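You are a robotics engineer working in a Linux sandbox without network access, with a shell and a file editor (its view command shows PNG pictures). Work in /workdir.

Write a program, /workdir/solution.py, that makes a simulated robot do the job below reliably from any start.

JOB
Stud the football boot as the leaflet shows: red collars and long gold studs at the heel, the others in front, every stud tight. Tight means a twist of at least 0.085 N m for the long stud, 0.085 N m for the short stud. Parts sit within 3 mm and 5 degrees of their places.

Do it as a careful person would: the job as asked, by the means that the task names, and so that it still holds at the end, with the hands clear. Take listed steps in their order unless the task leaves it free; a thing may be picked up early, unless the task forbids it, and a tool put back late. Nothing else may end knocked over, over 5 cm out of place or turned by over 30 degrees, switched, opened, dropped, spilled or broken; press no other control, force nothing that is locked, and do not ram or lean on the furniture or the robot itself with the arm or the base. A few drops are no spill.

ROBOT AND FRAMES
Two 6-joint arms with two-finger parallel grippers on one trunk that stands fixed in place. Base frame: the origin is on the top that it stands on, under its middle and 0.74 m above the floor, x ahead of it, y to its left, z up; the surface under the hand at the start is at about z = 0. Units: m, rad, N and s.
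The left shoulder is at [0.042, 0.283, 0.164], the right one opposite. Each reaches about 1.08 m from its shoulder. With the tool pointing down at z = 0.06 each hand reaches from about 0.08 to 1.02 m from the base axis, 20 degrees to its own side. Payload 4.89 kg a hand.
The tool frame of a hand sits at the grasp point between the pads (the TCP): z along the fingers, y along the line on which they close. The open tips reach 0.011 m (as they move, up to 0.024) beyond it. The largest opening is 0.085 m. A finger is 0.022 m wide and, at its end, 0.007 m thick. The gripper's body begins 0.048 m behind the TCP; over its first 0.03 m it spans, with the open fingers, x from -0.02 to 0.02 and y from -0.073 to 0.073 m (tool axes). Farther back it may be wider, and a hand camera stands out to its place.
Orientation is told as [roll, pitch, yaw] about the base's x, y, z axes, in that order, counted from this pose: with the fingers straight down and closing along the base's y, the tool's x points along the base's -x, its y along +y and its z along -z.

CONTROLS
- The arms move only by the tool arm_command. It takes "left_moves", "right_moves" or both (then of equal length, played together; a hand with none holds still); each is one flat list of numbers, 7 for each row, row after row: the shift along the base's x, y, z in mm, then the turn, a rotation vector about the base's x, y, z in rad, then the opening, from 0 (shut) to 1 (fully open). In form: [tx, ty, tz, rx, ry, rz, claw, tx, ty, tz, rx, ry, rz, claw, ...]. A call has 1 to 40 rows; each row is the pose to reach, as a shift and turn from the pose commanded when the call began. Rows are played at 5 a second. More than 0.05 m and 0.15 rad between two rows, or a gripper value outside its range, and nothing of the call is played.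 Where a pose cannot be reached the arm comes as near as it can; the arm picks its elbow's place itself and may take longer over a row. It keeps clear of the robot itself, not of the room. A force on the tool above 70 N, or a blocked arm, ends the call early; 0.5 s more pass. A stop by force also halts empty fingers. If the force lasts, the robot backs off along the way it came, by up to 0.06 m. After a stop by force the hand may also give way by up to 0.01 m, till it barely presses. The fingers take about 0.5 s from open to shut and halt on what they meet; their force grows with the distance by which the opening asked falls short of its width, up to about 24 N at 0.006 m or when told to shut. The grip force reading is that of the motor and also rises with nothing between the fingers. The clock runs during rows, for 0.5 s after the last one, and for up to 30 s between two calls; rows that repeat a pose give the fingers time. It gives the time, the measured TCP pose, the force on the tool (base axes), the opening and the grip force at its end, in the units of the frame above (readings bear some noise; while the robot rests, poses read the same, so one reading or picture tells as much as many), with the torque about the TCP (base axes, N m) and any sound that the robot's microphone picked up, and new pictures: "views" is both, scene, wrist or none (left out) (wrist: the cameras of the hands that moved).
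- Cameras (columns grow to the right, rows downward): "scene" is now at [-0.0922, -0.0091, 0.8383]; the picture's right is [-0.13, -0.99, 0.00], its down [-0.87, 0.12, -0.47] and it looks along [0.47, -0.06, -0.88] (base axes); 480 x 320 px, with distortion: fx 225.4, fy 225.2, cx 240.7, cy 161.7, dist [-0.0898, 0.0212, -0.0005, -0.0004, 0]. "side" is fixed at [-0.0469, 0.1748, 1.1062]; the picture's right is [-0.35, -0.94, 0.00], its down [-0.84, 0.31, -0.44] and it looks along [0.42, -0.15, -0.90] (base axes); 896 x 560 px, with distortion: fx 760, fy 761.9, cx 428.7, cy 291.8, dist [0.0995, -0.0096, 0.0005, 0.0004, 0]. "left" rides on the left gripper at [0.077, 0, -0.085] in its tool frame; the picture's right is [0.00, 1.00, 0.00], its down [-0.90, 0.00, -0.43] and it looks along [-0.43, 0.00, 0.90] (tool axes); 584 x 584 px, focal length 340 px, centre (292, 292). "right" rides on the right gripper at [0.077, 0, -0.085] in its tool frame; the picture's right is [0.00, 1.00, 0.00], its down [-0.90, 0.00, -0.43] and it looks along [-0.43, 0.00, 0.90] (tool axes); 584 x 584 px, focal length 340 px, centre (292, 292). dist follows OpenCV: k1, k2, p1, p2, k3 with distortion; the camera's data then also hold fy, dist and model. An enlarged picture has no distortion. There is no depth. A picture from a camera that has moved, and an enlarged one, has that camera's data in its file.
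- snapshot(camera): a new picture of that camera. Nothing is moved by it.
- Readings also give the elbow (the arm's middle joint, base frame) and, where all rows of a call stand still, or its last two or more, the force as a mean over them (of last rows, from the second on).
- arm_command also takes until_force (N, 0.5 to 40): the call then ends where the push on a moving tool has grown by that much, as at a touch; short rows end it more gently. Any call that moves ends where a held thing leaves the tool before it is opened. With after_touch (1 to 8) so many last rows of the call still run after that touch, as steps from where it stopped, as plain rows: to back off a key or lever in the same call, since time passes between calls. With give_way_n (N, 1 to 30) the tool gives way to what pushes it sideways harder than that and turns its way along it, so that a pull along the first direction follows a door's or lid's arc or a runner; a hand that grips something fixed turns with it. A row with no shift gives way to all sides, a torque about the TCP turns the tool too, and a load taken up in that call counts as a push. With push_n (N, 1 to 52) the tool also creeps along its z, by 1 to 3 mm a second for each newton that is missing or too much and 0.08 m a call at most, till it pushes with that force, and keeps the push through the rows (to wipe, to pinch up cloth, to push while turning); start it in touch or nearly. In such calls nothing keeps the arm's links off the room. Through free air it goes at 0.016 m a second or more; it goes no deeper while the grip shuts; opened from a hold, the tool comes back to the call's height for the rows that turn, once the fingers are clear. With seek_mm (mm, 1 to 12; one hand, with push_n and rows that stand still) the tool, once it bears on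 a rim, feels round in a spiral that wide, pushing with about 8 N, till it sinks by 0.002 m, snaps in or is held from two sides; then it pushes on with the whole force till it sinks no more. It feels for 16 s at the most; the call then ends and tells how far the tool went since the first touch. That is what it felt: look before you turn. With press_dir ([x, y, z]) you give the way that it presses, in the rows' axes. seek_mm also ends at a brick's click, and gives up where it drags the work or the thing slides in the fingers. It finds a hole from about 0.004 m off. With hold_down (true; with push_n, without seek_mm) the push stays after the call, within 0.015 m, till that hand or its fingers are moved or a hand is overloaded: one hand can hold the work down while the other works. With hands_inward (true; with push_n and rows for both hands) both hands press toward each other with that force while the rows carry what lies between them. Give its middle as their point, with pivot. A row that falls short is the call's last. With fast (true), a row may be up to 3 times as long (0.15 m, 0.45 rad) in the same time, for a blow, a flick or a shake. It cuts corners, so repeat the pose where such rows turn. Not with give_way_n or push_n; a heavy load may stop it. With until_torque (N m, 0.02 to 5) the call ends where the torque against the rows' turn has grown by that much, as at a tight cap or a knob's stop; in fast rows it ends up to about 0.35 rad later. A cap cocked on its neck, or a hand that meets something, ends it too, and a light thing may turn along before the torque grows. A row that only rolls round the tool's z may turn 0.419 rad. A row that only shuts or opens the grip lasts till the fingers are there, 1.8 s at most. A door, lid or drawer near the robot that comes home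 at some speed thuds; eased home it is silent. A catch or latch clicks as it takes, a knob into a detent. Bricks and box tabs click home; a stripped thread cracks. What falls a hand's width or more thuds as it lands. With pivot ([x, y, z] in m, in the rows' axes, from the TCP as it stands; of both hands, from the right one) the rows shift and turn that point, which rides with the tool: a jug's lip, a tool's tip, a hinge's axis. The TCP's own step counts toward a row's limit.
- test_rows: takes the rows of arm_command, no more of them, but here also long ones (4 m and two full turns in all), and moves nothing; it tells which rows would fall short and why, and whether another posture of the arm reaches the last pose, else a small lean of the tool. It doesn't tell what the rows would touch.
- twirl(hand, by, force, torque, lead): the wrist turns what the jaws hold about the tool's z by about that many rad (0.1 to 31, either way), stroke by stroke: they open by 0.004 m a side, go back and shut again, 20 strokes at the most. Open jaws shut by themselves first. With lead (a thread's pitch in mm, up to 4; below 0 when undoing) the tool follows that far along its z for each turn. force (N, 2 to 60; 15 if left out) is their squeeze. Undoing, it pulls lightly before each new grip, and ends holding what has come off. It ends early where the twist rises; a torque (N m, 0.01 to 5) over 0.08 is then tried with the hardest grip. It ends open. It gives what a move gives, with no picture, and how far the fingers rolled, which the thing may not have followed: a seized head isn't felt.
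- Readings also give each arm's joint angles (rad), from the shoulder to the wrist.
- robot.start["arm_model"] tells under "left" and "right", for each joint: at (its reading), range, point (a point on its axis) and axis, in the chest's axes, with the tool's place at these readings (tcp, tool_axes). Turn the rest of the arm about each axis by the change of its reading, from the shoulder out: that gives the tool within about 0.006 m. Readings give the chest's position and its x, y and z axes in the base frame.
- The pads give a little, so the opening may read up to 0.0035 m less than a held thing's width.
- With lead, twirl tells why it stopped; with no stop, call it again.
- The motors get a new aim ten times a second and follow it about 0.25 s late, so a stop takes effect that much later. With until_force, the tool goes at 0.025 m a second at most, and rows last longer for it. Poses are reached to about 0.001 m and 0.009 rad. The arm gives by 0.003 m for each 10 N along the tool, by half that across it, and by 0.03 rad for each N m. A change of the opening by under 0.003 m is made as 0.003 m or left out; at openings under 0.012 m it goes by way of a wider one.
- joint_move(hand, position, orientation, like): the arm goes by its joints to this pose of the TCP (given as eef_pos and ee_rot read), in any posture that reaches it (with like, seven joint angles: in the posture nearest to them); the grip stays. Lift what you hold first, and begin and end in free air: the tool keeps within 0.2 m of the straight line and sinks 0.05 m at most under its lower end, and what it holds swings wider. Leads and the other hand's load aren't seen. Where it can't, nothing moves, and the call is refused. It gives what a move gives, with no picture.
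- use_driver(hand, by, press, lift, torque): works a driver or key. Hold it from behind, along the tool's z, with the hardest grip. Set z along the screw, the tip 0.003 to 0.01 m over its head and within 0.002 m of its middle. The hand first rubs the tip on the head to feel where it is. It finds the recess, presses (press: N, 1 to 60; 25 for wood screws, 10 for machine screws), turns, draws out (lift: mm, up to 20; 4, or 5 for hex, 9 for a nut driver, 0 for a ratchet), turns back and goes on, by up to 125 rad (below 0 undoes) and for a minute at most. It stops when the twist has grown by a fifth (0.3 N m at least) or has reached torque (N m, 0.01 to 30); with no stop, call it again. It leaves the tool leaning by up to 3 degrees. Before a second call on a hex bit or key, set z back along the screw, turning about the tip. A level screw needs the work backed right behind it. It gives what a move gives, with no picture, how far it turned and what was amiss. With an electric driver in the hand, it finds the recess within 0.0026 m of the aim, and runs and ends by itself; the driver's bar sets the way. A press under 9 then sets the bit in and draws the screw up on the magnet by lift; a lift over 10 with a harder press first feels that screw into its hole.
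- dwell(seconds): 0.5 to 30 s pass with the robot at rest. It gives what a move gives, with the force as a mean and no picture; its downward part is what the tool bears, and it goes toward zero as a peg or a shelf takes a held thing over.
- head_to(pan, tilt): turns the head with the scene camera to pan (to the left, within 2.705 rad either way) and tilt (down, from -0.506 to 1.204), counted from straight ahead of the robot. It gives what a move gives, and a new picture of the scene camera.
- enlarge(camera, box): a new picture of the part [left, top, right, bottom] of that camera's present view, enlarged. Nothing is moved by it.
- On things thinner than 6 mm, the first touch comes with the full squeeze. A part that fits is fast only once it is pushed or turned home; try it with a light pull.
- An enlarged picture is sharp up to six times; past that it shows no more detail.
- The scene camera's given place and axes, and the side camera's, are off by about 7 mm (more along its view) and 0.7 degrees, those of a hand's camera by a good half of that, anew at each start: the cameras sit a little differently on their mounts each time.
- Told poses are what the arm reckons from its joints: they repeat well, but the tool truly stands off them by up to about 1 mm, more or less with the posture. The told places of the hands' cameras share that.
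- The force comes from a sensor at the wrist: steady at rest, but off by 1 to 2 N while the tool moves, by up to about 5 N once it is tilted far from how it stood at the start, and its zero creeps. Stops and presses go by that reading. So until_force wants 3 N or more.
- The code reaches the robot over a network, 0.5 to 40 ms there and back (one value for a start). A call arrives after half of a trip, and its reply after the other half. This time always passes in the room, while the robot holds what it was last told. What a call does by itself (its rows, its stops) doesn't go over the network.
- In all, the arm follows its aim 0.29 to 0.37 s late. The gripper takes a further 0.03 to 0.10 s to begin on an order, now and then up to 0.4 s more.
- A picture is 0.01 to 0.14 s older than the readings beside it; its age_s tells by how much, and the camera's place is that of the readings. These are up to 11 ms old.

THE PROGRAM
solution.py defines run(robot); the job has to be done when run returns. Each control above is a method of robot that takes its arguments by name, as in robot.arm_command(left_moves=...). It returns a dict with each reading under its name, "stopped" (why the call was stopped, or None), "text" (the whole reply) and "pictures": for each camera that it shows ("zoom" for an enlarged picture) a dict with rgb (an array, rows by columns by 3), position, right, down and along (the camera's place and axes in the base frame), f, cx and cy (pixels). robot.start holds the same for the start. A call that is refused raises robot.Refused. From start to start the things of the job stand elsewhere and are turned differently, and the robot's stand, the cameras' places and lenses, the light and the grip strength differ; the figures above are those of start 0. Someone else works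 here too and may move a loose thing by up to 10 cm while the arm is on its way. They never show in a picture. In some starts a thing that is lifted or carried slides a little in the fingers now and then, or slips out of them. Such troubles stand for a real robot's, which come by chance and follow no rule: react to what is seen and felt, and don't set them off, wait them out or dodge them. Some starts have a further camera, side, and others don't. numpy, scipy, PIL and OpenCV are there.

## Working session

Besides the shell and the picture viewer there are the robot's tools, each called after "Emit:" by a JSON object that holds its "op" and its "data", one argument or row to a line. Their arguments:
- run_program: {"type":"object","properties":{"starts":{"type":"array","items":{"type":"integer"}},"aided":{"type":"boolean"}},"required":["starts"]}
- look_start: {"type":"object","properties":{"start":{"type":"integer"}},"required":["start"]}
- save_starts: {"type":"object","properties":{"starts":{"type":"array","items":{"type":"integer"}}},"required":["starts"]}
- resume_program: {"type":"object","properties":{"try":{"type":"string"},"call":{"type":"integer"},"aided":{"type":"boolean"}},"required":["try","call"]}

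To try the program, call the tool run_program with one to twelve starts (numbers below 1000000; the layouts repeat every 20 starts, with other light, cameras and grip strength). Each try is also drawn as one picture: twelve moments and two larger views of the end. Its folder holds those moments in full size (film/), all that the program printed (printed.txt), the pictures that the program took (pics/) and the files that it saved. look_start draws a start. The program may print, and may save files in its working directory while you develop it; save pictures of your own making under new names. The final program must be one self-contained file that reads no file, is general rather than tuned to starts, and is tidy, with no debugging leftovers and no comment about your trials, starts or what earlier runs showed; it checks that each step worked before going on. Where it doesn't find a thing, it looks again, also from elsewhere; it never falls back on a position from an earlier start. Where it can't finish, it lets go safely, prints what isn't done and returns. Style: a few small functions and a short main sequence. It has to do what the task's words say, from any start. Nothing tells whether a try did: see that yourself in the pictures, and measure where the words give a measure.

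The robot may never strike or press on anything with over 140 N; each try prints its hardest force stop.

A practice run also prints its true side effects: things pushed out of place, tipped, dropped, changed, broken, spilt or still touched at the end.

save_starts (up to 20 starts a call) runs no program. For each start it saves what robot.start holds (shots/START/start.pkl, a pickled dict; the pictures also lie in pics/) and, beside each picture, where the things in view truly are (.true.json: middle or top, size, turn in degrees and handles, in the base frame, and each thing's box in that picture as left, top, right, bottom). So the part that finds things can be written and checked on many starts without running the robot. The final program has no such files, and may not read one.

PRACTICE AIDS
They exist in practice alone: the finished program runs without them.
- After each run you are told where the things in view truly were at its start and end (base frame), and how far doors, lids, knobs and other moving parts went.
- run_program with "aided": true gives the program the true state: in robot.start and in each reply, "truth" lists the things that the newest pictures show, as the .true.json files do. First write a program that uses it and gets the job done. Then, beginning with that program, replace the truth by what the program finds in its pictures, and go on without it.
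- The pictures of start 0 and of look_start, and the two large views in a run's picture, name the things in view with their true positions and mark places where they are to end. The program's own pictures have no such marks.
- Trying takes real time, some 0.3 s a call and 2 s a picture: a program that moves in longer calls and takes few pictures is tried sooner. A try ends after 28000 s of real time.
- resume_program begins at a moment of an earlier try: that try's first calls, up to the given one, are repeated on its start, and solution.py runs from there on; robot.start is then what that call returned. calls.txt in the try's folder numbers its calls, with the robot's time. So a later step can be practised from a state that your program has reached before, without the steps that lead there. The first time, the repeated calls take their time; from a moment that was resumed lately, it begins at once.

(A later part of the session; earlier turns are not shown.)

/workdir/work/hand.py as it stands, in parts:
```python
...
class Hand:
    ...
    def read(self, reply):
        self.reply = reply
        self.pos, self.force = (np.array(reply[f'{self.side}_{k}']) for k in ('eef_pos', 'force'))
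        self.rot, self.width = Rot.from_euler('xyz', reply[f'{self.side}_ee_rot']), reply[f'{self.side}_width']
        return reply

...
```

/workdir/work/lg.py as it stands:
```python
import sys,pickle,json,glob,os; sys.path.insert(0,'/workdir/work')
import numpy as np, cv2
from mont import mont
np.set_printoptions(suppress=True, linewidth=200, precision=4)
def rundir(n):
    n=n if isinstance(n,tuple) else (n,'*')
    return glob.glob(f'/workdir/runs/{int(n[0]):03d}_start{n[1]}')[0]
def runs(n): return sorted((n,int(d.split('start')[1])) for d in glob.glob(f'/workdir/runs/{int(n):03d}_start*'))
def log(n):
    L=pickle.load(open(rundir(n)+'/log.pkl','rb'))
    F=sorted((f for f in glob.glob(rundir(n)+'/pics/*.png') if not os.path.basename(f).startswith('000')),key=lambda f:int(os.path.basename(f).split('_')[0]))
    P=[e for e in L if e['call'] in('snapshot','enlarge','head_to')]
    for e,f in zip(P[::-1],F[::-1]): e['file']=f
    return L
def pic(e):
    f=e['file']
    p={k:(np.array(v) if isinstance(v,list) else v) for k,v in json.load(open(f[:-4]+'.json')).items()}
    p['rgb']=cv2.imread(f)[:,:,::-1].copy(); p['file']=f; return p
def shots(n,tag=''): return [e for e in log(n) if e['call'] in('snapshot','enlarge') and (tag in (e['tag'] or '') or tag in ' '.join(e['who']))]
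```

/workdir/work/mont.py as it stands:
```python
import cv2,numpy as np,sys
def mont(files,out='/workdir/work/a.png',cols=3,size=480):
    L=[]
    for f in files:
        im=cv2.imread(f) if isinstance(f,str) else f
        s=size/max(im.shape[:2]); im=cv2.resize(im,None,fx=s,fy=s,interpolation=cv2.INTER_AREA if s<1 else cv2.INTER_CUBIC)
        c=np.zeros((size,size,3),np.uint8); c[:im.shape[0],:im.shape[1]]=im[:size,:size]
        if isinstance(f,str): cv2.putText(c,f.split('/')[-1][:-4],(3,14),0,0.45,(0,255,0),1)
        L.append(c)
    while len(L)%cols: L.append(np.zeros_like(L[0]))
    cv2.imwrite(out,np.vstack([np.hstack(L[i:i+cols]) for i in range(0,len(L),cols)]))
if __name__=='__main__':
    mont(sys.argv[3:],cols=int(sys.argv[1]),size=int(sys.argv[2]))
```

Emit:
{"op": "run_program", "data": {
  "starts": [0,2,3,4,5,6,9,10,11,14,16,19],
  "aided": true
}}

```text
start 0: the program ran to its end; ended at 399 s after 367 calls; force stops 0; side effects: none; picture: runs/015_start0/film.png
truly, at the start (base frame, m): football boot middle [0.306, -0.011, 0.086], turned -74.0 degrees; red stud collar middle [0.31, 0.272, 0.014], turned -91.0 degrees; red stud collar middle [0.249, 0.183, 0.014], turned -91.0 degrees; yellow stud collar middle [0.25, 0.273, 0.014], turned -91.0 degrees; yellow stud collar middle [0.25, 0.228, 0.014], turned -91.0 degrees; yellow stud collar middle [0.31, 0.227, 0.014], turned -91.0 degrees; yellow stud collar middle [0.309, 0.182, 0.014], turned -91.0 degrees; long stud middle [0.26, -0.289, 0.025], turned -87.0 degrees; long stud middle [0.322, -0.331, 0.025], turned -87.0 degrees; short stud middle [0.258, -0.244, 0.023], turned -87.0 degrees; short stud middle [0.318, -0.241, 0.023], turned -87.0 degrees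; short stud middle [0.32, -0.286, 0.023], turned -87.0 degrees; short stud middle [0.262, -0.333, 0.023], turned -87.0 degrees; boot leaflet middle [0.514, 0.36, 0.133], turned -91.0 degrees; stud board middle [0.29, -0.287, 0.01], turned -87.0 degrees; collar board middle [0.28, 0.228, 0.005], turned -91.0 degrees
truly, at the end (base frame, m): football boot middle [0.306, -0.012, 0.086], turned -74.0 degrees; red stud collar middle [0.259, 0.077, 0.17], turned -91.0 degrees; red stud collar middle [0.3, 0.088, 0.17], turned -61.0 degrees; yellow stud collar middle [0.342, -0.033, 0.17], turned -91.0 degrees; yellow stud collar middle [0.286, -0.048, 0.17], turned -91.0 degrees; yellow stud collar middle [0.349, -0.087, 0.17], turned -91.0 degrees; yellow stud collar middle [0.308, -0.099, 0.17], turned -120.0 degrees; long stud middle [0.3, 0.088, 0.183], turned -150.0 degrees; long stud middle [0.26, 0.077, 0.183], turned -150.0 degrees; short stud middle [0.307, -0.099, 0.181], turned -149.0 degrees; short stud middle [0.35, -0.088, 0.181], turned -150.0 degrees; short stud middle [0.286, -0.048, 0.181], turned -150.0 degrees; short stud middle [0.342, -0.033, 0.181], turned -150.0 degrees; boot leaflet middle [0.514, 0.36, 0.133], turned -91.0 degrees; yellow duster middle [0.371, -0.528, 0.022], its own corners [[0.342, -0.574, 0.001], [0.256, -0.515, 0.001], [0.408, -0.556, 0.052], [0.43, -0.611, 0.001]], 20% lying open; stud board middle [0.29, -0.287, 0.01], turned -87.0 degrees
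real time 770

start 2: the program ran to its end; ended at 412 s after 378 calls; force stops 0; side effects: none; picture: runs/015_start2/film.png
truly, at the start (base frame, m): football boot middle [0.284, 0.022, 0.086], turned -98.0 degrees; red stud collar middle [0.315, 0.325, 0.014], turned -90.0 degrees; red stud collar middle [0.255, 0.235, 0.014], turned -90.0 degrees; yellow stud collar middle [0.255, 0.325, 0.014], turned -90.0 degrees; yellow stud collar middle [0.243, 0.273, 0.014], turned -170.0 degrees; yellow stud collar middle [0.315, 0.28, 0.014], turned -90.0 degrees; yellow stud collar middle [0.315, 0.235, 0.014], turned -90.0 degrees; long stud middle [0.248, -0.238, 0.025], turned -91.0 degrees; long stud middle [0.307, -0.283, 0.025], turned -91.0 degrees; short stud middle [0.248, -0.193, 0.023], turned -91.0 degrees; short stud middle [0.308, -0.193, 0.023], turned -91.0 degrees; short stud middle [0.308, -0.238, 0.023], turned -91.0 degrees; short stud middle [0.247, -0.283, 0.023], turned -91.0 degrees; boot leaflet middle [0.494, 0.334, 0.133], turned -97.0 degrees; stud board middle [0.278, -0.238, 0.01], turned -91.0 degrees
truly, at the end (base frame, m): football boot middle [0.284, 0.022, 0.086], turned -98.0 degrees; red stud collar middle [0.319, 0.116, 0.17], turned -90.0 degrees; red stud collar middle [0.277, 0.121, 0.17], turned -91.0 degrees; yellow stud collar middle [0.251, -0.06, 0.17], turned -91.0 degrees; yellow stud collar middle [0.294, -0.066, 0.17], turned -170.0 degrees; yellow stud collar middle [0.309, -0.013, 0.17], turned -90.0 degrees; yellow stud collar middle [0.251, -0.004, 0.17], turned -120.0 degrees; long stud middle [0.277, 0.121, 0.183], turned -150.0 degrees; long stud middle [0.319, 0.116, 0.183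], turned -150.0 degrees; short stud middle [0.309, -0.012, 0.181], turned 150.0 degrees; short stud middle [0.251, -0.06, 0.181], turned -150.0 degrees; short stud middle [0.294, -0.066, 0.181], turned -150.0 degrees; short stud middle [0.251, -0.004, 0.181], turned -150.0 degrees; boot leaflet middle [0.494, 0.334, 0.133], turned -97.0 degrees; yellow duster middle [0.371, -0.478, 0.022], its own corners [[0.342, -0.524, 0.001], [0.256, -0.465, 0.001], [0.408, -0.506, 0.052], [0.43, -0.561, 0.001]], 20% lying open; stud board middle [0.278, -0.238, 0.01], turned -91.0 degrees
real time 782
   TROUBLE gone

start 3: the program ran to its end; ended at 406 s after 386 calls; force stops 0; side effects: none; picture: runs/015_start3/film.png
truly, at the start (base frame, m): football boot middle [0.287, 0.008, 0.086], turned 157.0 degrees; red stud collar middle [0.317, 0.306, 0.014], turned -95.0 degrees; red stud collar middle [0.249, 0.222, 0.014], turned -95.0 degrees; yellow stud collar middle [0.257, 0.312, 0.014], turned -95.0 degrees; yellow stud collar middle [0.253, 0.267, 0.014], turned -95.0 degrees; yellow stud collar middle [0.313, 0.262, 0.014], turned -95.0 degrees; yellow stud collar middle [0.308, 0.217, 0.014], turned -95.0 degrees; long stud middle [0.259, -0.219, 0.025], turned -84.0 degrees; long stud middle [0.323, -0.258, 0.025], turned -84.0 degrees; short stud middle [0.254, -0.175, 0.023], turned -84.0 degrees; short stud middle [0.314, -0.169, 0.023], turned -84.0 degrees; short stud middle [0.319, -0.214, 0.023], turned -84.0 degrees; short stud middle [0.263, -0.264, 0.023], turned -84.0 degrees; boot leaflet middle [0.488, 0.351, 0.133], turned -88.0 degrees
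truly, at the end (base frame, m): football boot middle [0.287, 0.008, 0.086], turned 157.0 degrees; red stud collar middle [0.385, -0.011, 0.17], turned -96.0 degrees; red stud collar middle [0.369, -0.049, 0.17], turned -96.0 degrees; yellow stud collar middle [0.248, -0.007, 0.17], turned -96.0 degrees; yellow stud collar middle [0.201, 0.021, 0.17], turned -96.0 degrees; yellow stud collar middle [0.27, 0.046, 0.17], turned -95.0 degrees; yellow stud collar middle [0.217, 0.061, 0.17], turned -96.0 degrees; long stud middle [0.386, -0.01, 0.183], turned -150.0 degrees; long stud middle [0.369, -0.049, 0.183], turned -150.0 degrees; short stud middle [0.271, 0.047, 0.181], turned -150.0 degrees; short stud middle [0.248, -0.007, 0.181], turned -150.0 degrees; short stud middle [0.2, 0.021, 0.181], turned -150.0 degrees; short stud middle [0.217, 0.061, 0.181], turned -149.0 degrees; boot leaflet middle [0.488, 0.351, 0.133], turned -88.0 degrees; yellow duster middle [0.371, -0.478, 0.022], its own corners [[0.342, -0.524, 0.001], [0.256, -0.465, 0.001], [0.408, -0.506, 0.052], [0.43, -0.561, 0.001]], 20% lying open; collar board middle [0.283, 0.264, 0.005], turned -95.0 degrees
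real time 772
   TROUBLE lost in lift 0.0

start 4: the program ran to its end; ended at 161 s after 141 calls; force stops 0; side effects: footy stud1 is still touched; picture: runs/015_start4/film.png
truly, at the start (base frame, m): football boot middle [0.275, 0.132, 0.086], turned -74.0 degrees; red stud collar middle [0.312, 0.441, 0.014], turned -4.0 degrees; red stud collar middle [0.255, 0.335, 0.014], turned -90.0 degrees; yellow stud collar middle [0.255, 0.425, 0.014], turned -90.0 degrees; yellow stud collar middle [0.255, 0.38, 0.014], turned -90.0 degrees; yellow stud collar middle [0.301, 0.373, 0.014], turned -25.0 degrees; yellow stud collar middle [0.315, 0.335, 0.014], turned -90.0 degrees; long stud middle [0.257, -0.112, 0.025], turned -97.0 degrees; long stud middle [0.311, -0.164, 0.025], turned -97.0 degrees; short stud middle [0.263, -0.068, 0.023], turned -97.0 degrees; short stud middle [0.322, -0.075, 0.023], turned -97.0 degrees; short stud middle [0.317, -0.12, 0.023], turned -97.0 degrees; short stud middle [0.251, -0.157, 0.023], turned -97.0 degrees; stud board middle [0.287, -0.116, 0.01], turned -97.0 degrees
truly, at the end (base frame, m): football boot middle [0.275, 0.132, 0.086], turned -74.0 degrees; red stud collar middle [0.228, 0.22, 0.17], turned -3.0 degrees; red stud collar middle [0.269, 0.231, 0.17], turned -120.0 degrees; yellow stud collar middle [0.255, 0.425, 0.014], turned -90.0 degrees; yellow stud collar middle [0.255, 0.38, 0.014], turned -90.0 degrees; yellow stud collar middle [0.301, 0.373, 0.014], turned -25.0 degrees; yellow stud collar middle [0.315, 0.335, 0.014], turned -90.0 degrees; long stud middle [0.269, 0.232, 0.183], turned -150.0 degrees; long stud middle [0.274, 0.132, 0.261], turned -96.0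 degrees; short stud middle [0.263, -0.068, 0.023], turned -97.0 degrees; short stud middle [0.322, -0.075, 0.023], turned -97.0 degrees; short stud middle [0.317, -0.12, 0.023], turned -97.0 degrees; short stud middle [0.251, -0.157, 0.023], turned -97.0 degrees; boot leaflet middle [0.511, 0.427, 0.133], turned -82.0 degrees; stud board middle [0.287, -0.116, 0.01], turned -97.0 degrees; collar board middle [0.285, 0.38, 0.005], turned -90.0 degrees
real time 303
   TROUBLE socket out of reach

start 5: the program ran to its end; ended at 239 s after 220 calls; force stops 0; side effects: footy collar2 is still touched; picture: runs/015_start5/film.png
truly, at the start (base frame, m): football boot middle [0.208, 0.033, 0.086], turned -128.0 degrees; red stud collar middle [0.265, 0.325, 0.014], turned -90.0 degrees; red stud collar middle [0.205, 0.235, 0.014], turned -90.0 degrees; yellow stud collar middle [0.194, 0.344, 0.014], turned -47.0 degrees; yellow stud collar middle [0.205, 0.28, 0.014], turned -90.0 degrees; yellow stud collar middle [0.265, 0.28, 0.014], turned -90.0 degrees; yellow stud collar middle [0.263, 0.219, 0.014], turned -94.0 degrees; long stud middle [0.211, -0.238, 0.025], turned -90.0 degrees; long stud middle [0.271, -0.283, 0.025], turned -90.0 degrees; short stud middle [0.211, -0.193, 0.023], turned -90.0 degrees; short stud middle [0.271, -0.193, 0.023], turned -90.0 degrees; short stud middle [0.271, -0.238, 0.023], turned -90.0 degrees; short stud middle [0.211, -0.283, 0.023], turned -90.0 degrees; boot leaflet middle [0.464, 0.374, 0.133], turned -90.0 degrees
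truly, at the end (base frame, m): football boot middle [0.208, 0.033, 0.086], turned -128.0 degrees; red stud collar middle [0.284, 0.098, 0.17], turned -90.0 degrees; red stud collar middle [0.251, 0.124, 0.17], turned -90.0 degrees; yellow stud collar middle [0.234, 0.033, 0.339], turned -34.0 degrees; yellow stud collar middle [0.213, 0.228, 0.014], turned -91.0 degrees; yellow stud collar middle [0.213, -0.008, 0.17], turned -90.0 degrees; yellow stud collar middle [0.263, 0.219, 0.014], turned -94.0 degrees; long stud middle [0.285, 0.098, 0.183], turned -150.0 degrees; long stud middle [0.251, 0.124, 0.183], turned -150.0 degrees; short stud middle [0.211, -0.193, 0.023], turned -90.0 degrees; short stud middle [0.271, -0.193, 0.023], turned -90.0 degrees; short stud middle [0.271, -0.238, 0.023], turned -90.0 degrees; short stud middle [0.211, -0.283, 0.023], turned -90.0 degrees; yellow duster middle [0.321, -0.478, 0.022], its own corners [[0.292, -0.524, 0.001], [0.206, -0.465, 0.001], [0.358, -0.506, 0.052], [0.38, -0.561, 0.001]], 20% lying open; stud board middle [0.241, -0.238, 0.01], turned -90.0 degrees; collar board middle [0.235, 0.28, 0.005], turned -90.0 degrees
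real time 459
   TROUBLE gone
   TROUBLE no target

start 6: the program ran to its end; ended at 425 s after 366 calls; force stops 0; side effects: none; picture: runs/015_start6/film.png
truly, at the start (base frame, m): football boot middle [0.301, -0.006, 0.086], turned -87.0 degrees; red stud collar middle [0.31, 0.329, 0.014], turned -92.0 degrees; red stud collar middle [0.248, 0.241, 0.014], turned -92.0 degrees; yellow stud collar middle [0.25, 0.331, 0.014], turned -92.0 degrees; yellow stud collar middle [0.249, 0.286, 0.014], turned -92.0 degrees; yellow stud collar middle [0.309, 0.284, 0.014], turned -92.0 degrees; yellow stud collar middle [0.308, 0.239, 0.014], turned -92.0 degrees; long stud middle [0.25, -0.245, 0.025], turned -84.0 degrees; long stud middle [0.314, -0.284, 0.025], turned -84.0 degrees; short stud middle [0.246, -0.201, 0.023], turned -84.0 degrees; short stud middle [0.305, -0.195, 0.023], turned -84.0 degrees; short stud middle [0.31, -0.239, 0.023], turned -84.0 degrees; short stud middle [0.255, -0.29, 0.023], turned -84.0 degrees; boot leaflet middle [0.516, 0.339, 0.133], turned -87.0 degrees; collar board middle [0.279, 0.285, 0.005], turned -92.0 degrees; stud board middle [0.28, -0.242, 0.01], turned -84.0 degrees
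truly, at the end (base frame, m): football boot middle [0.301, -0.006, 0.086], turned -87.0 degrees; red stud collar middle [0.316, 0.093, 0.17], turned -92.0 degrees; red stud collar middle [0.275, 0.091, 0.17], turned -92.0 degrees; yellow stud collar middle [0.327, -0.089, 0.17], turned -108.0 degrees; yellow stud collar middle [0.284, -0.092, 0.17], turned -92.0 degrees; yellow stud collar middle [0.331, -0.034, 0.17], turned -92.0 degrees; yellow stud collar middle [0.274, -0.038, 0.17], turned -92.0 degrees; long stud middle [0.274, 0.091, 0.183], turned -149.0 degrees; long stud middle [0.316, 0.093, 0.183], turned -150.0 degrees; short stud middle [0.327, -0.09, 0.181], turned -150.0 degrees; short stud middle [0.273, -0.038, 0.181], turned 150.0 degrees; short stud middle [0.283, -0.092, 0.181], turned -150.0 degrees; short stud middle [0.331, -0.034, 0.181], turned -150.0 degrees; boot leaflet middle [0.516, 0.339, 0.133], turned -87.0 degrees; yellow duster middle [0.371, -0.478, 0.022], its own corners [[0.342, -0.524, 0.001], [0.256, -0.465, 0.001], [0.408, -0.506, 0.052], [0.43, -0.561, 0.001]], 20% lying open; collar board middle [0.279, 0.285, 0.005], turned -92.0 degrees
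real time 785

start 9: the program ran to its end; ended at 430 s after 371 calls; force stops 0; side effects: none; picture: runs/015_start9/film.png
truly, at the start (base frame, m): football boot middle [0.237, -0.024, 0.086], turned -95.0 degrees; red stud collar middle [0.259, 0.278, 0.014], turned -86.0 degrees; red stud collar middle [0.206, 0.184, 0.014], turned -86.0 degrees; yellow stud collar middle [0.199, 0.274, 0.014], turned -86.0 degrees; yellow stud collar middle [0.202, 0.229, 0.014], turned -86.0 degrees; yellow stud collar middle [0.258, 0.241, 0.014], turned 34.0 degrees; yellow stud collar middle [0.265, 0.189, 0.014], turned -86.0 degrees; long stud middle [0.202, -0.262, 0.025], turned -96.0 degrees; long stud middle [0.257, -0.313, 0.025], turned -96.0 degrees; short stud middle [0.206, -0.217, 0.023], turned -96.0 degrees; short stud middle [0.266, -0.223, 0.023], turned -96.0 degrees; short stud middle [0.262, -0.268, 0.023], turned -96.0 degrees; short stud middle [0.197, -0.306, 0.023], turned -96.0 degrees; boot leaflet middle [0.448, 0.345, 0.133], turned -91.0 degrees
truly, at the end (base frame, m): football boot middle [0.237, -0.024, 0.086], turned -95.0 degrees; red stud collar middle [0.225, 0.076, 0.17], turned -85.0 degrees; red stud collar middle [0.266, 0.072, 0.17], turned -71.0 degrees; yellow stud collar middle [0.206, -0.051, 0.17], turned -40.0 degrees; yellow stud collar middle [0.208, -0.107, 0.17], turned -86.0 degrees; yellow stud collar middle [0.264, -0.056, 0.17], turned 34.0 degrees; yellow stud collar middle [0.253, -0.11, 0.17], turned -116.0 degrees; long stud middle [0.266, 0.072, 0.183], turned 150.0 degrees; long stud middle [0.224, 0.076, 0.183], turned -151.0 degrees; short stud middle [0.253, -0.11, 0.181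], turned 89.0 degrees; short stud middle [0.206, -0.051, 0.181], turned -150.0 degrees; short stud middle [0.264, -0.056, 0.181], turned -150.0 degrees; short stud middle [0.209, -0.107, 0.181], turned 150.0 degrees; boot leaflet middle [0.448, 0.345, 0.133], turned -91.0 degrees; yellow duster middle [0.321, -0.528, 0.022], its own corners [[0.292, -0.574, 0.001], [0.206, -0.515, 0.001], [0.358, -0.556, 0.052], [0.38, -0.611, 0.001]], 20% lying open; collar board middle [0.232, 0.231, 0.005], turned -86.0 degrees
real time 846

start 10: the program ran to its end; ended at 423 s after 380 calls; force stops 0; side effects: none; picture: runs/015_start10/film.png
truly, at the start (base frame, m): football boot middle [0.235, -0.026, 0.086], turned 33.0 degrees; red stud collar middle [0.271, 0.274, 0.014], turned -95.0 degrees; red stud collar middle [0.203, 0.189, 0.014], turned -95.0 degrees; yellow stud collar middle [0.229, 0.283, 0.014], turned -99.0 degrees; yellow stud collar middle [0.207, 0.234, 0.014], turned -95.0 degrees; yellow stud collar middle [0.267, 0.229, 0.014], turned -95.0 degrees; yellow stud collar middle [0.274, 0.175, 0.014], turned 34.0 degrees; long stud middle [0.198, -0.26, 0.025], turned -88.0 degrees; long stud middle [0.26, -0.303, 0.025], turned -88.0 degrees; short stud middle [0.196, -0.215, 0.023], turned -88.0 degrees; short stud middle [0.256, -0.213, 0.023], turned -88.0 degrees; short stud middle [0.258, -0.258, 0.023], turned -88.0 degrees; short stud middle [0.2, -0.305, 0.023], turned -88.0 degrees; boot leaflet middle [0.471, 0.344, 0.133], turned -81.0 degrees; collar board middle [0.237, 0.232, 0.005], turned -95.0 degrees
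truly, at the end (base frame, m): football boot middle [0.235, -0.026, 0.086], turned 33.0 degrees; red stud collar middle [0.141, -0.062, 0.17], turned -95.0 degrees; red stud collar middle [0.164, -0.097, 0.17], turned -95.0 degrees; yellow stud collar middle [0.294, 0.038, 0.17], turned -100.0 degrees; yellow stud collar middle [0.317, 0.001, 0.17], turned -99.0 degrees; yellow stud collar middle [0.244, 0.014, 0.17], turned -95.0 degrees; yellow stud collar middle [0.275, -0.035, 0.17], turned 34.0 degrees; long stud middle [0.141, -0.062, 0.183], turned 150.0 degrees; long stud middle [0.164, -0.097, 0.183], turned -150.0 degrees; short stud middle [0.275, -0.035, 0.181], turned -150.0 degrees; short stud middle [0.244, 0.014, 0.181], turned -150.0 degrees; short stud middle [0.294, 0.038, 0.181], turned -150.0 degrees; short stud middle [0.318, 0.001, 0.181], turned 150.0 degrees; boot leaflet middle [0.471, 0.344, 0.133], turned -81.0 degrees; yellow duster middle [0.322, -0.528, 0.022], its own corners [[0.292, -0.574, 0.001], [0.207, -0.515, 0.001], [0.358, -0.556, 0.052], [0.38, -0.611, 0.001]], 20% lying open; collar board middle [0.237, 0.232, 0.005], turned -95.0 degrees
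real time 833
   TROUBLE gone

start 11: the program ran to its end; ended at 432 s after 384 calls; force stops 0; side effects: none; picture: runs/015_start11/film.png
truly, at the start (base frame, m): football boot middle [0.263, 0.03, 0.086], turned 6.0 degrees; red stud collar middle [0.259, 0.283, 0.014], turned -90.0 degrees; red stud collar middle [0.199, 0.193, 0.014], turned -90.0 degrees; yellow stud collar middle [0.199, 0.283, 0.014], turned -90.0 degrees; yellow stud collar middle [0.199, 0.238, 0.014], turned -90.0 degrees; yellow stud collar middle [0.259, 0.238, 0.014], turned -90.0 degrees; yellow stud collar middle [0.246, 0.188, 0.014], turned -8.0 degrees; long stud middle [0.206, -0.287, 0.025], turned -89.0 degrees; long stud middle [0.267, -0.33, 0.025], turned -89.0 degrees; short stud middle [0.204, -0.242, 0.023], turned -89.0 degrees; short stud middle [0.264, -0.24, 0.023], turned -89.0 degrees; short stud middle [0.265, -0.285, 0.023], turned -89.0 degrees; short stud middle [0.207, -0.331, 0.023], turned -89.0 degrees; boot leaflet middle [0.45, 0.352, 0.133], turned -86.0 degrees
truly, at the end (base frame, m): football boot middle [0.263, 0.029, 0.086], turned 6.0 degrees; red stud collar middle [0.167, -0.001, 0.17], turned -90.0 degrees; red stud collar middle [0.164, 0.04, 0.17], turned -91.0 degrees; yellow stud collar middle [0.295, 0.004, 0.17], turned -61.0 degrees; yellow stud collar middle [0.345, 0.06, 0.17], turned -90.0 degrees; yellow stud collar middle [0.349, 0.016, 0.17], turned -91.0 degrees; yellow stud collar middle [0.289, 0.061, 0.17], turned -8.0 degrees; long stud middle [0.167, -0.002, 0.183], turned -150.0 degrees; long stud middle [0.163, 0.04, 0.183], turned -150.0 degrees; short stud middle [0.35, 0.016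, 0.181], turned -150.0 degrees; short stud middle [0.345, 0.06, 0.181], turned -150.0 degrees; short stud middle [0.296, 0.003, 0.181], turned -150.0 degrees; short stud middle [0.29, 0.061, 0.181], turned 150.0 degrees; boot leaflet middle [0.45, 0.352, 0.133], turned -86.0 degrees; yellow duster middle [0.322, -0.528, 0.022], its own corners [[0.292, -0.574, 0.001], [0.207, -0.515, 0.001], [0.358, -0.556, 0.052], [0.38, -0.611, 0.001]], 20% lying open; stud board middle [0.235, -0.286, 0.01], turned -89.0 degrees
real time 856
   TROUBLE gone

start 14: the program ran to its end; ended at 433 s after 381 calls; force stops 0; side effects: none; picture: runs/015_start14/film.png
truly, at the start (base frame, m): football boot middle [0.344, -0.014, 0.086], turned -79.0 degrees; red stud collar middle [0.371, 0.273, 0.014], turned -91.0 degrees; red stud collar middle [0.323, 0.173, 0.014], turned -10.0 degrees; yellow stud collar middle [0.311, 0.274, 0.014], turned -91.0 degrees; yellow stud collar middle [0.311, 0.229, 0.014], turned -91.0 degrees; yellow stud collar middle [0.371, 0.228, 0.014], turned -91.0 degrees; yellow stud collar middle [0.37, 0.183, 0.014], turned -91.0 degrees; long stud middle [0.302, -0.277, 0.025], turned -91.0 degrees; long stud middle [0.362, -0.323, 0.025], turned -91.0 degrees; short stud middle [0.303, -0.232, 0.023], turned -91.0 degrees; short stud middle [0.363, -0.233, 0.023], turned -91.0 degrees; short stud middle [0.362, -0.278, 0.023], turned -91.0 degrees; short stud middle [0.302, -0.322, 0.023], turned -91.0 degrees; boot leaflet middle [0.573, 0.289, 0.133], turned -83.0 degrees; stud board middle [0.332, -0.277, 0.01], turned -91.0 degrees; collar board middle [0.341, 0.229, 0.005], turned -91.0 degrees
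truly, at the end (base frame, m): football boot middle [0.343, -0.014, 0.086], turned -79.0 degrees; red stud collar middle [0.345, 0.086, 0.17], turned -91.0 degrees; red stud collar middle [0.304, 0.078, 0.17], turned -56.0 degrees; yellow stud collar middle [0.32, -0.049, 0.17], turned -91.0 degrees; yellow stud collar middle [0.377, -0.038, 0.17], turned -63.0 degrees; yellow stud collar middle [0.381, -0.094, 0.17], turned -91.0 degrees; yellow stud collar middle [0.338, -0.102, 0.17], turned -107.0 degrees; long stud middle [0.304, 0.078, 0.183], turned -151.0 degrees; long stud middle [0.345, 0.086, 0.183], turned -150.0 degrees; short stud middle [0.338, -0.102, 0.181], turned -150.0 degrees; short stud middle [0.381, -0.093, 0.181], turned -150.0 degrees; short stud middle [0.321, -0.049, 0.181], turned -150.0 degrees; short stud middle [0.377, -0.038, 0.181], turned -150.0 degrees; yellow duster middle [0.421, -0.528, 0.022], its own corners [[0.392, -0.574, 0.001], [0.306, -0.515, 0.001], [0.458, -0.556, 0.052], [0.48, -0.611, 0.001]], 20% lying open; stud board middle [0.332, -0.277, 0.01], turned -91.0 degrees; boot leaflet middle [0.573, 0.289, 0.133], turned -83.0 degrees
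real time 868
   TROUBLE touched early

start 16: the program ran to its end; ended at 418 s after 368 calls; force stops 0; side effects: none; picture: runs/015_start16/film.png
truly, at the start (base frame, m): football boot middle [0.295, -0.061, 0.086], turned -3.0 degrees; red stud collar middle [0.315, 0.325, 0.014], turned -90.0 degrees; red stud collar middle [0.255, 0.235, 0.014], turned -90.0 degrees; yellow stud collar middle [0.255, 0.325, 0.014], turned -90.0 degrees; yellow stud collar middle [0.236, 0.288, 0.014], turned -154.0 degrees; yellow stud collar middle [0.315, 0.28, 0.014], turned -90.0 degrees; yellow stud collar middle [0.315, 0.235, 0.014], turned -90.0 degrees; long stud middle [0.247, -0.216, 0.025], turned -90.0 degrees; long stud middle [0.307, -0.261, 0.025], turned -90.0 degrees; short stud middle [0.247, -0.171, 0.023], turned -90.0 degrees; short stud middle [0.307, -0.171, 0.023], turned -90.0 degrees; short stud middle [0.307, -0.216, 0.023], turned -90.0 degrees; short stud middle [0.247, -0.261, 0.023], turned -90.0 degrees; boot leaflet middle [0.505, 0.314, 0.133], turned -96.0 degrees; collar board middle [0.285, 0.28, 0.005], turned -90.0 degrees
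truly, at the end (base frame, m): football boot middle [0.295, -0.061, 0.086], turned -3.0 degrees; red stud collar middle [0.196, -0.077, 0.17], turned -90.0 degrees; red stud collar middle [0.199, -0.035, 0.17], turned -90.0 degrees; yellow stud collar middle [0.381, -0.044, 0.17], turned -91.0 degrees; yellow stud collar middle [0.378, -0.088, 0.17], turned -154.0 degrees; yellow stud collar middle [0.327, -0.033, 0.17], turned -90.0 degrees; yellow stud collar middle [0.323, -0.092, 0.17], turned -91.0 degrees; long stud middle [0.198, -0.035, 0.183], turned -150.0 degrees; long stud middle [0.196, -0.077, 0.183], turned -150.0 degrees; short stud middle [0.326, -0.034, 0.181], turned 150.0 degrees; short stud middle [0.323, -0.092, 0.181], turned 150.0 degrees; short stud middle [0.378, -0.088, 0.181], turned -150.0 degrees; short stud middle [0.381, -0.044, 0.181], turned -150.0 degrees; boot leaflet middle [0.505, 0.314, 0.133], turned -96.0 degrees; yellow duster middle [0.371, -0.478, 0.022], its own corners [[0.342, -0.524, 0.001], [0.256, -0.465, 0.001], [0.408, -0.506, 0.052], [0.43, -0.561, 0.001]], 20% lying open; collar board middle [0.285, 0.28, 0.005], turned -90.0 degrees
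real time 786

start 19: the program ran to its end; ended at 148 s after 124 calls; force stops 0; side effects: footy stud0 is still touched; picture: runs/015_start19/film.png
truly, at the start (base frame, m): football boot middle [0.248, -0.075, 0.086], turned 107.0 degrees; red stud collar middle [0.265, 0.225, 0.014], turned -90.0 degrees; red stud collar middle [0.205, 0.135, 0.014], turned -90.0 degrees; yellow stud collar middle [0.205, 0.225, 0.014], turned -90.0 degrees; yellow stud collar middle [0.205, 0.18, 0.014], turned -90.0 degrees; yellow stud collar middle [0.265, 0.18, 0.014], turned -90.0 degrees; yellow stud collar middle [0.265, 0.135, 0.014], turned -90.0 degrees; long stud middle [0.195, -0.329, 0.025], turned -90.0 degrees; long stud middle [0.255, -0.374, 0.025], turned -90.0 degrees; short stud middle [0.195, -0.284, 0.023], turned -90.0 degrees; short stud middle [0.255, -0.284, 0.023], turned -90.0 degrees; short stud middle [0.255, -0.329, 0.023], turned -90.0 degrees; short stud middle [0.195, -0.374, 0.023], turned -90.0 degrees; boot leaflet middle [0.441, 0.304, 0.133], turned -88.0 degrees
truly, at the end (base frame, m): football boot middle [0.248, -0.075, 0.086], turned 107.0 degrees; red stud collar middle [0.255, -0.175, 0.17], turned -89.0 degrees; red stud collar middle [0.296, -0.163, 0.17], turned -60.0 degrees; yellow stud collar middle [0.205, 0.225, 0.014], turned -90.0 degrees; yellow stud collar middle [0.205, 0.18, 0.014], turned -90.0 degrees; yellow stud collar middle [0.265, 0.18, 0.014], turned -90.0 degrees; yellow stud collar middle [0.265, 0.135, 0.014], turned -90.0 degrees; long stud middle [0.274, -0.076, 0.338], turned -148.0 degrees; long stud middle [0.256, -0.374, 0.025], turned -90.0 degrees; short stud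 middle [0.195, -0.284, 0.023], turned -90.0 degrees; short stud middle [0.255, -0.284, 0.023], turned -90.0 degrees; short stud middle [0.255, -0.329, 0.023], turned -90.0 degrees; short stud middle [0.196, -0.374, 0.023], turned -90.0 degrees; boot leaflet middle [0.441, 0.304, 0.133], turned -88.0 degrees; collar board middle [0.235, 0.18, 0.005], turned -90.0 degrees; stud board middle [0.225, -0.329, 0.01], turned -90.0 degrees
real time 277
   TROUBLE no target
```

```bash
cd /workdir; for s in 2 3 4 5 10 11 14 19; do echo "=== $s"; grep -B7 -A3 -h TROUBLE runs/015_start$s/out.txt | cut -c1-170; done; grep '!!' runs/015_*/out.txt | cut -c1-260
```

```text
=== 2
   seek [0.7825 0.152  0.0973]
   done [('red stud collar', [0.3, -0.1, 5.0], 0)]
red collar 1 t 88.5 call 61
   cands [(0.39, [0.254, 0.235]), (0.05, [0.459, 0.262]), (0.05, [0.426, 0.267]), (0.05, [0.51, 0.368])]
   far [0.2543 0.2346 0.009  0.     0.     0.    ] 0.97
   grip 0 0.0 0.0 0.0 0.019
   near [0.2533 0.2336 0.009  0.     0.     0.    ] 0.0
   TROUBLE gone
red collar 1 t 95.8 call 71
   cands [(0.41, [0.283, 0.284]), (0.05, [0.459, 0.263]), (0.05, [0.51, 0.368]), (0.05, [0.451, 0.492])]
   far [0.2833 0.2845 0.009  0.     0.     0.    ] 1.0
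=== 3
   far [ 0.2552 -0.1753  0.02    0.      0.      0.1005] 1.0
   grip 0 0.1 0.1 0.0 0.075
   near [ 0.255  -0.1742  0.02    0.      0.      0.1025] 1.0
   touch [0.5015 0.0769 0.6   ]
   gripped 0.0139 [ -0.2976   0.     -24.5996]
   inhand [[-1.0, 0.4, 3.0, 0]] 0.0139
   !! call 297 ['shift', 'pick', 'run', 'run'] stopped in row 3 (right hand): the held thing left the tool; the commanded pose is now the measured one
   TROUBLE lost in lift 0.0
short stud 3 t 315.2 call 300
   cands [(0.34, [0.255, -0.176]), (0.32, [0.319, -0.215]), (0.28, [0.264, -0.266]), (0.16, [0.323, -0.444])]
   far [ 0.2556 -0.1759  0.02    0.      0.      0.087 ] 1.0
=== 4
   cands [(0.42, [0.31, -0.164]), (0.08, [0.372, -0.282]), (0.05, [0.277, -0.338]), (0.05, [0.344, -0.338])]
   far [ 0.3098 -0.1645  0.02    0.      0.     -0.1135] 0.82
   grip 0 0.11 -0.11 0.0 0.095
   near [ 0.3109 -0.1644  0.02    0.      0.     -0.1186] 0.99
   touch [1.0766 0.2179 0.1   ]
   gripped 0.0141 [ -0.981    0.     -24.5961]
   inhand [[0.1, 0.3, 5.0, 0]] 0.0141
   TROUBLE socket out of reach
=== 5
   pull [-0.0241  0.3392 12.999 ]
   done [('red stud collar', [-0.7, 0.7, 5.0], 0), ('long stud', [-0.7, 0.7, 18.0], 0)]
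yellow collar 2 t 115.1 call 146
   cands [(0.45, [0.205, 0.28]), (0.43, [0.266, 0.28]), (0.42, [0.194, 0.344]), (0.39, [0.264, 0.219])]
   far [0.2058 0.2804 0.009  0.     0.     0.    ] 0.99
   grip 1 2.12 -0.52 0.16 0.081
   near [0.2065 0.2803 0.009  0.     0.     0.    ] 0.0
   TROUBLE gone
yellow collar 2 t 187.6 call 157
   cands [(0.43, [0.266, 0.279]), (0.42, [0.196, 0.343]), (0.39, [0.214, 0.228]), (0.39, [0.264, 0.22])]
   far [0.266  0.2805 0.009  0.     0.     0.    ] 0.6
--
   inhand [[-2.3, -0.2, 4.5, 0]] 0.0204
   inhand [[-3.1, 0.4, 3.1, 0]] 0.0204
   target 0.0 [2.7075 3.2351 0.    ] 0.14 0.0204
   locate 0.57 [0.     0.     0.     0.     0.     0.0262]
   inhand [[-3.1, -0.3, 3.8, 0]] 0.0204
   target 0.0 [3.789  2.9676 0.    ] 0.18 0.0204
   locate 0.57 [0.     0.     0.     0.     0.     0.0262]
   TROUBLE no target
=== 10
   down [-0.0686 -0.5106 -0.0995] 0.0207
   done [('yellow stud collar', [0.1, -0.3, 5.0], 0)]
yellow collar 5 t 259.0 call 226
   cands [(0.43, [0.207, 0.234]), (0.15, [0.418, 0.428]), (0.14, [0.165, 0.004]), (0.08, [0.419, 0.336])]
   far [0.2069 0.2344 0.009  0.     0.     0.    ] 0.97
   grip 0 0.8 0.0 0.08 0.124
   near [0.2065 0.2345 0.009  0.     0.     0.    ] 0.0
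   TROUBLE gone
yellow collar 5 t 267.0 call 236
   cands [(0.44, [0.237, 0.178]), (0.16, [0.418, 0.428]), (0.13, [0.164, 0.004]), (0.08, [0.418, 0.336])]
   far [0.2365 0.1782 0.009  0.     0.     0.    ] 0.93
=== 11
   down [-0.051  -0.2201 -0.1997] 0.0208
   done [('yellow stud collar', [-0.8, -0.7, 5.0], 0)]
yellow collar 4 t 236.1 call 203
   cands [(0.41, [0.198, 0.239]), (0.41, [0.257, 0.24]), (0.17, [0.399, 0.436]), (0.14, [0.159, 0.091])]
   far [0.1978 0.2395 0.009  0.     0.     0.    ] 0.97
   grip 0 1.06 -0.26 0.08 0.106
   near [0.199  0.2361 0.009  0.     0.     0.    ] 0.0
   TROUBLE gone
yellow collar 4 t 244.5 call 213
   cands [(0.44, [0.24, 0.188]), (0.41, [0.257, 0.24]), (0.17, [0.399, 0.436]), (0.14, [0.16, 0.092])]
   far [0.2404 0.1871 0.009  0.     0.     0.    ] 0.96
=== 14
   done [('red stud collar', [0.4, 0.8, 5.0], 0), ('long stud', [0.4, -0.2, 18.0], 0)]
yellow collar 2 t 120.5 call 147
   cands [(0.43, [0.311, 0.227]), (0.42, [0.37, 0.228]), (0.42, [0.31, 0.273]), (0.41, [0.37, 0.181])]
   far [0.3108 0.2282 0.009  0.     0.     0.    ] 0.99
   grip 0 0.0 0.0 0.0 0.04
   near [0.3107 0.2289 0.009  0.     0.     0.    ] 1.0
   touch [ 0.7139 -0.9826  8.9   ]
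   TROUBLE touched early
yellow collar 2 t 195.5 call 159
   cands [(0.45, [0.314, 0.199]), (0.43, [0.31, 0.273]), (0.43, [0.37, 0.228]), (0.42, [0.37, 0.181])]
   far [0.315  0.1982 0.009  0.     0.     0.    ] 0.96
=== 19
   inhand [[-2.5, -0.0, 4.4, 3]] 0.014
   inhand [[-1.9, 0.2, 4.1000000000000005, 3]] 0.014
   target 1.05 [0.531  1.9813 0.    ] 0.39 0.014
   locate 0.7 [-0.0025  0.0025  0.      0.      0.     -0.0205]
   inhand [[-2.3, 0.4, 4.2, 3]] 0.014
   target 1.05 [-0.3162  0.7749  0.    ] 0.47 0.014
   locate 0.7 [-0.0025  0.0025  0.      0.      0.     -0.0205]
   TROUBLE no target
runs/015_start0/out.txt:   !! call 195 ['shift', 'put', 'run', 'run'] stopped in row 2 (left hand): it sank and bears again, or is held from two sides; the commanded pose is now the measured one
runs/015_start11/out.txt:   !! call 170 ['shift', 'put', 'run', 'run'] stopped in row 2 (left hand): it sank and bears again, or is held from two sides; the commanded pose is now the measured one
runs/015_start11/out.txt:   !! call 236 ['shift', 'put', 'run', 'run'] stopped in row 2 (left hand): it sank and bears again, or is held from two sides; the commanded pose is now the measured one
runs/015_start14/out.txt:   !! call 57 ['shift', 'put', 'run', 'run'] stopped in row 2 (left hand): it sank and bears again, or is held from two sides; the commanded pose is now the measured one
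runs/015_start14/out.txt:   !! call 182 ['shift', 'put', 'run', 'run'] stopped in row 2 (left hand): it sank and bears again, or is held from two sides; the commanded pose is now the measured one
runs/015_start14/out.txt:   !! call 261 ['shift', 'put', 'run', 'run'] stopped in row 2 (left hand): it sank and bears again, or is held from two sides; the commanded pose is now the measured one
runs/015_start16/out.txt:   !! call 57 ['shift', 'put', 'run', 'run'] stopped in row 2 (left hand): it sank and bears again, or is held from two sides; the commanded pose is now the measured one
runs/015_start16/out.txt:   !! call 170 ['shift', 'put', 'run', 'run'] stopped in row 2 (left hand): it sank and bears again, or is held from two sides; the commanded pose is now the measured one
runs/015_start19/out.txt:   !! call 57 ['shift', 'put', 'run', 'run'] stopped in row 2 (left hand): it sank and bears again, or is held from two sides; the commanded pose is now the measured one
runs/015_start2/out.txt:   !! call 57 ['shift', 'put', 'run', 'run'] stopped in row 2 (left hand): it sank and bears again, or is held from two sides; the commanded pose is now the measured one
runs/015_start2/out.txt:   !! call 206 ['shift', 'put', 'run', 'run'] stopped in row 2 (left hand): it sank and bears again, or is held from two sides; the commanded pose is now the measured one
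runs/015_start3/out.txt:   !! call 297 ['shift', 'pick', 'run', 'run'] stopped in row 3 (right hand): the held thing left the tool; the commanded pose is now the measured one
runs/015_start9/out.txt:   !! call 171 ['shift', 'put', 'run', 'run'] stopped in row 2 (left hand): it sank and bears again, or is held from two sides; the commanded pose is now the measured one
```

```bash
cd /workdir; python3 - <<'E'
import re,glob,numpy as np
np.set_printoptions(suppress=True, linewidth=200, precision=1)
for d in sorted(glob.glob('runs/015_*')):
    L=open(d+'/out.txt').read().split('\n'); cur=None; ih=[]
    out=[]
    for l in L:
        if re.match('(red|yellow|long|short)',l): cur=l; ih=[]
        if l.startswith('   inhand'):
            v=eval(l[10:l.rindex(']')+1]); ih.append(np.array(v[0]) if v else None)
            if len(ih)==2:
                if ih[0] is None or ih[1] is None: out.append((cur,ih))
                elif np.abs(ih[1]-ih[0]).max()>1.3: out.append((cur,ih[0],ih[1]))
        if l.startswith('   seek'): out.append((cur,l))
    print(d,[l[:60] for l in L if l.startswith('calib')][:0],[l.split(']')[1] for l in L if l.startswith('calib')])
    for o in out: print('    ',*o)
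E
```

```text
runs/015_start0 [] [' 0.17 0.73', ' 0.2 1.21']
     yellow collar 3 t 198.0 call 172    seek [-0.6837  0.3368  0.1986]
runs/015_start10 [] [' 0.25 1.03', ' 0.13 0.59']
runs/015_start11 [] [' 0.26 0.94', ' 0.32 1.42']
     yellow collar 2 t 117.1 call 147    seek [-0.7712  0.1073 -0.2985]
     yellow collar 4 t 244.5 call 213    seek [-0.323  -0.6473 -0.0986]
     short stud 2 t 183.8 call 268 [-1.4 -0.6  2.7  1. ] [-1.3  1.1  2.2  1. ]
runs/015_start14 [] [' 0.26 1.15', ' 0.5 1.73']
     red collar 0 t 62.7 call 34    seek [ 0.0749  0.8406 -0.3027]
     yellow collar 2 t 195.5 call 159    seek [-0.0347  0.5348 -0.0022]
     yellow collar 5 t 271.5 call 238    seek [-1.562  -0.8136 -0.0952]
runs/015_start16 [] [' 0.09 39.34', ' 0.33 1.58']
     red collar 0 t 62.4 call 34    seek [ 0.258   0.3071 -0.4035]
     long stud 1 t 151.3 call 117 [-0.8  0.2  5.   0. ] [-0.3 -0.3  3.2  0. ]
     yellow collar 2 t 121.0 call 147    seek [-0.0886  0.6317 -0.0994]
runs/015_start19 [] [' 0.1 0.99', ' 0.41 1.57']
     red collar 0 t 61.7 call 34    seek [-0.6837  0.5007  0.6972]
runs/015_start2 [] [' 0.22 1.05', ' 0.1 0.98']
     red collar 0 t 61.7 call 34    seek [0.7825 0.152  0.0973]
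     yellow collar 3 t 210.1 call 183    seek [ 0.482   0.5093 -0.0979]
runs/015_start3 [] [' 0.68 3.17', ' 0.17 1.23']
runs/015_start4 [] [' 0.52 2.06', ' 0.35 1.41']
runs/015_start5 [] [' 0.57 2.04', ' 0.1 0.95']
     yellow collar 3 t 211.0 call 183 [-2.3 -0.2  4.5  0. ] [-3.1  0.4  3.1  0. ]
runs/015_start6 [] [' 0.34 1.15', ' 0.11 0.39']
     short stud 4 t 358.9 call 308 [-0.   0.1  3.   0. ] [-0.5 -0.1  0.5  0. ]
runs/015_start9 [] [' 0.32 1.47', ' 0.18 1.13']
     yellow collar 2 t 119.0 call 148    seek [-0.7111  0.4265 -0.3009]
```

```bash
cd /workdir; python3 - <<'E'
import sys; sys.path.insert(0,'/workdir/work')
from lg import *
a=shots((15,5)); b=shots((15,19)); c=shots((15,4))
print([(e['n'],e['tag']) for e in a[-12:]]); print([(e['n'],e['tag']) for e in b[-8:]])
mont([e['file'] for e in a[-10:-4]]+[e['file'] for e in b[-9:-3]],cols=4,size=330)
E
grep -A14 'yellow collar 3' runs/015_start5/out.txt | head -8;  grep -A14 'long stud 0' runs/015_start19/out.txt | head -8
```

```text
[(182, 'done yellow collar'), (185, 'survey yellow collar'), (186, 'far yellow collar'), (195, 'above yellow collar'), (197, 'near yellow collar'), (202, 'gripped yellow collar'), (208, 'held yellow collar'), (209, 'target yellow collar'), (212, 'locate'), (215, 'held yellow collar'), (216, 'target yellow collar'), (219, 'locate')]
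[(101, 'near long stud'), (106, 'gripped long stud'), (112, 'held long stud'), (113, 'target long stud'), (116, 'locate'), (119, 'held long stud'), (120, 'target long stud'), (123, 'locate')]
yellow collar 3 t 211.0 call 183
   cands [(0.42, [0.195, 0.343]), (0.39, [0.263, 0.22]), (0.39, [0.213, 0.228]), (0.23, [0.167, 0.084])]
   far [0.1946 0.3445 0.009  0.     0.     0.    ] 1.0
   grip 6 4.26 -0.26 0.4 0.127
   near [0.1945 0.3445 0.009  0.     0.     0.    ] 1.0
   touch [ 0.2626 -0.5445 -0.2285]
   gripped 0.0204 [  6.742    0.     -25.9133]
   inhand [[-2.3, -0.2, 4.5, 0]] 0.0204
long stud 0 t 34.9 call 89
   cands [(0.41, [0.194, -0.328]), (0.37, [0.254, -0.374]), (0.12, [0.322, -0.484]), (0.1, [0.29, -0.534])]
   far [ 0.1942 -0.3287  0.02    0.      0.      0.0013] 1.0
   grip 4 5.05 1.05 0.4 0.039
   near [ 0.1954 -0.3289  0.02    0.      0.     -0.0002] 1.0
   touch [ 0.7527 -0.6953  0.3715]
   gripped 0.014 [  7.5378   0.     -26.345 ]
   inhand [[-2.5, -0.0, 4.4, 3]] 0.014
```

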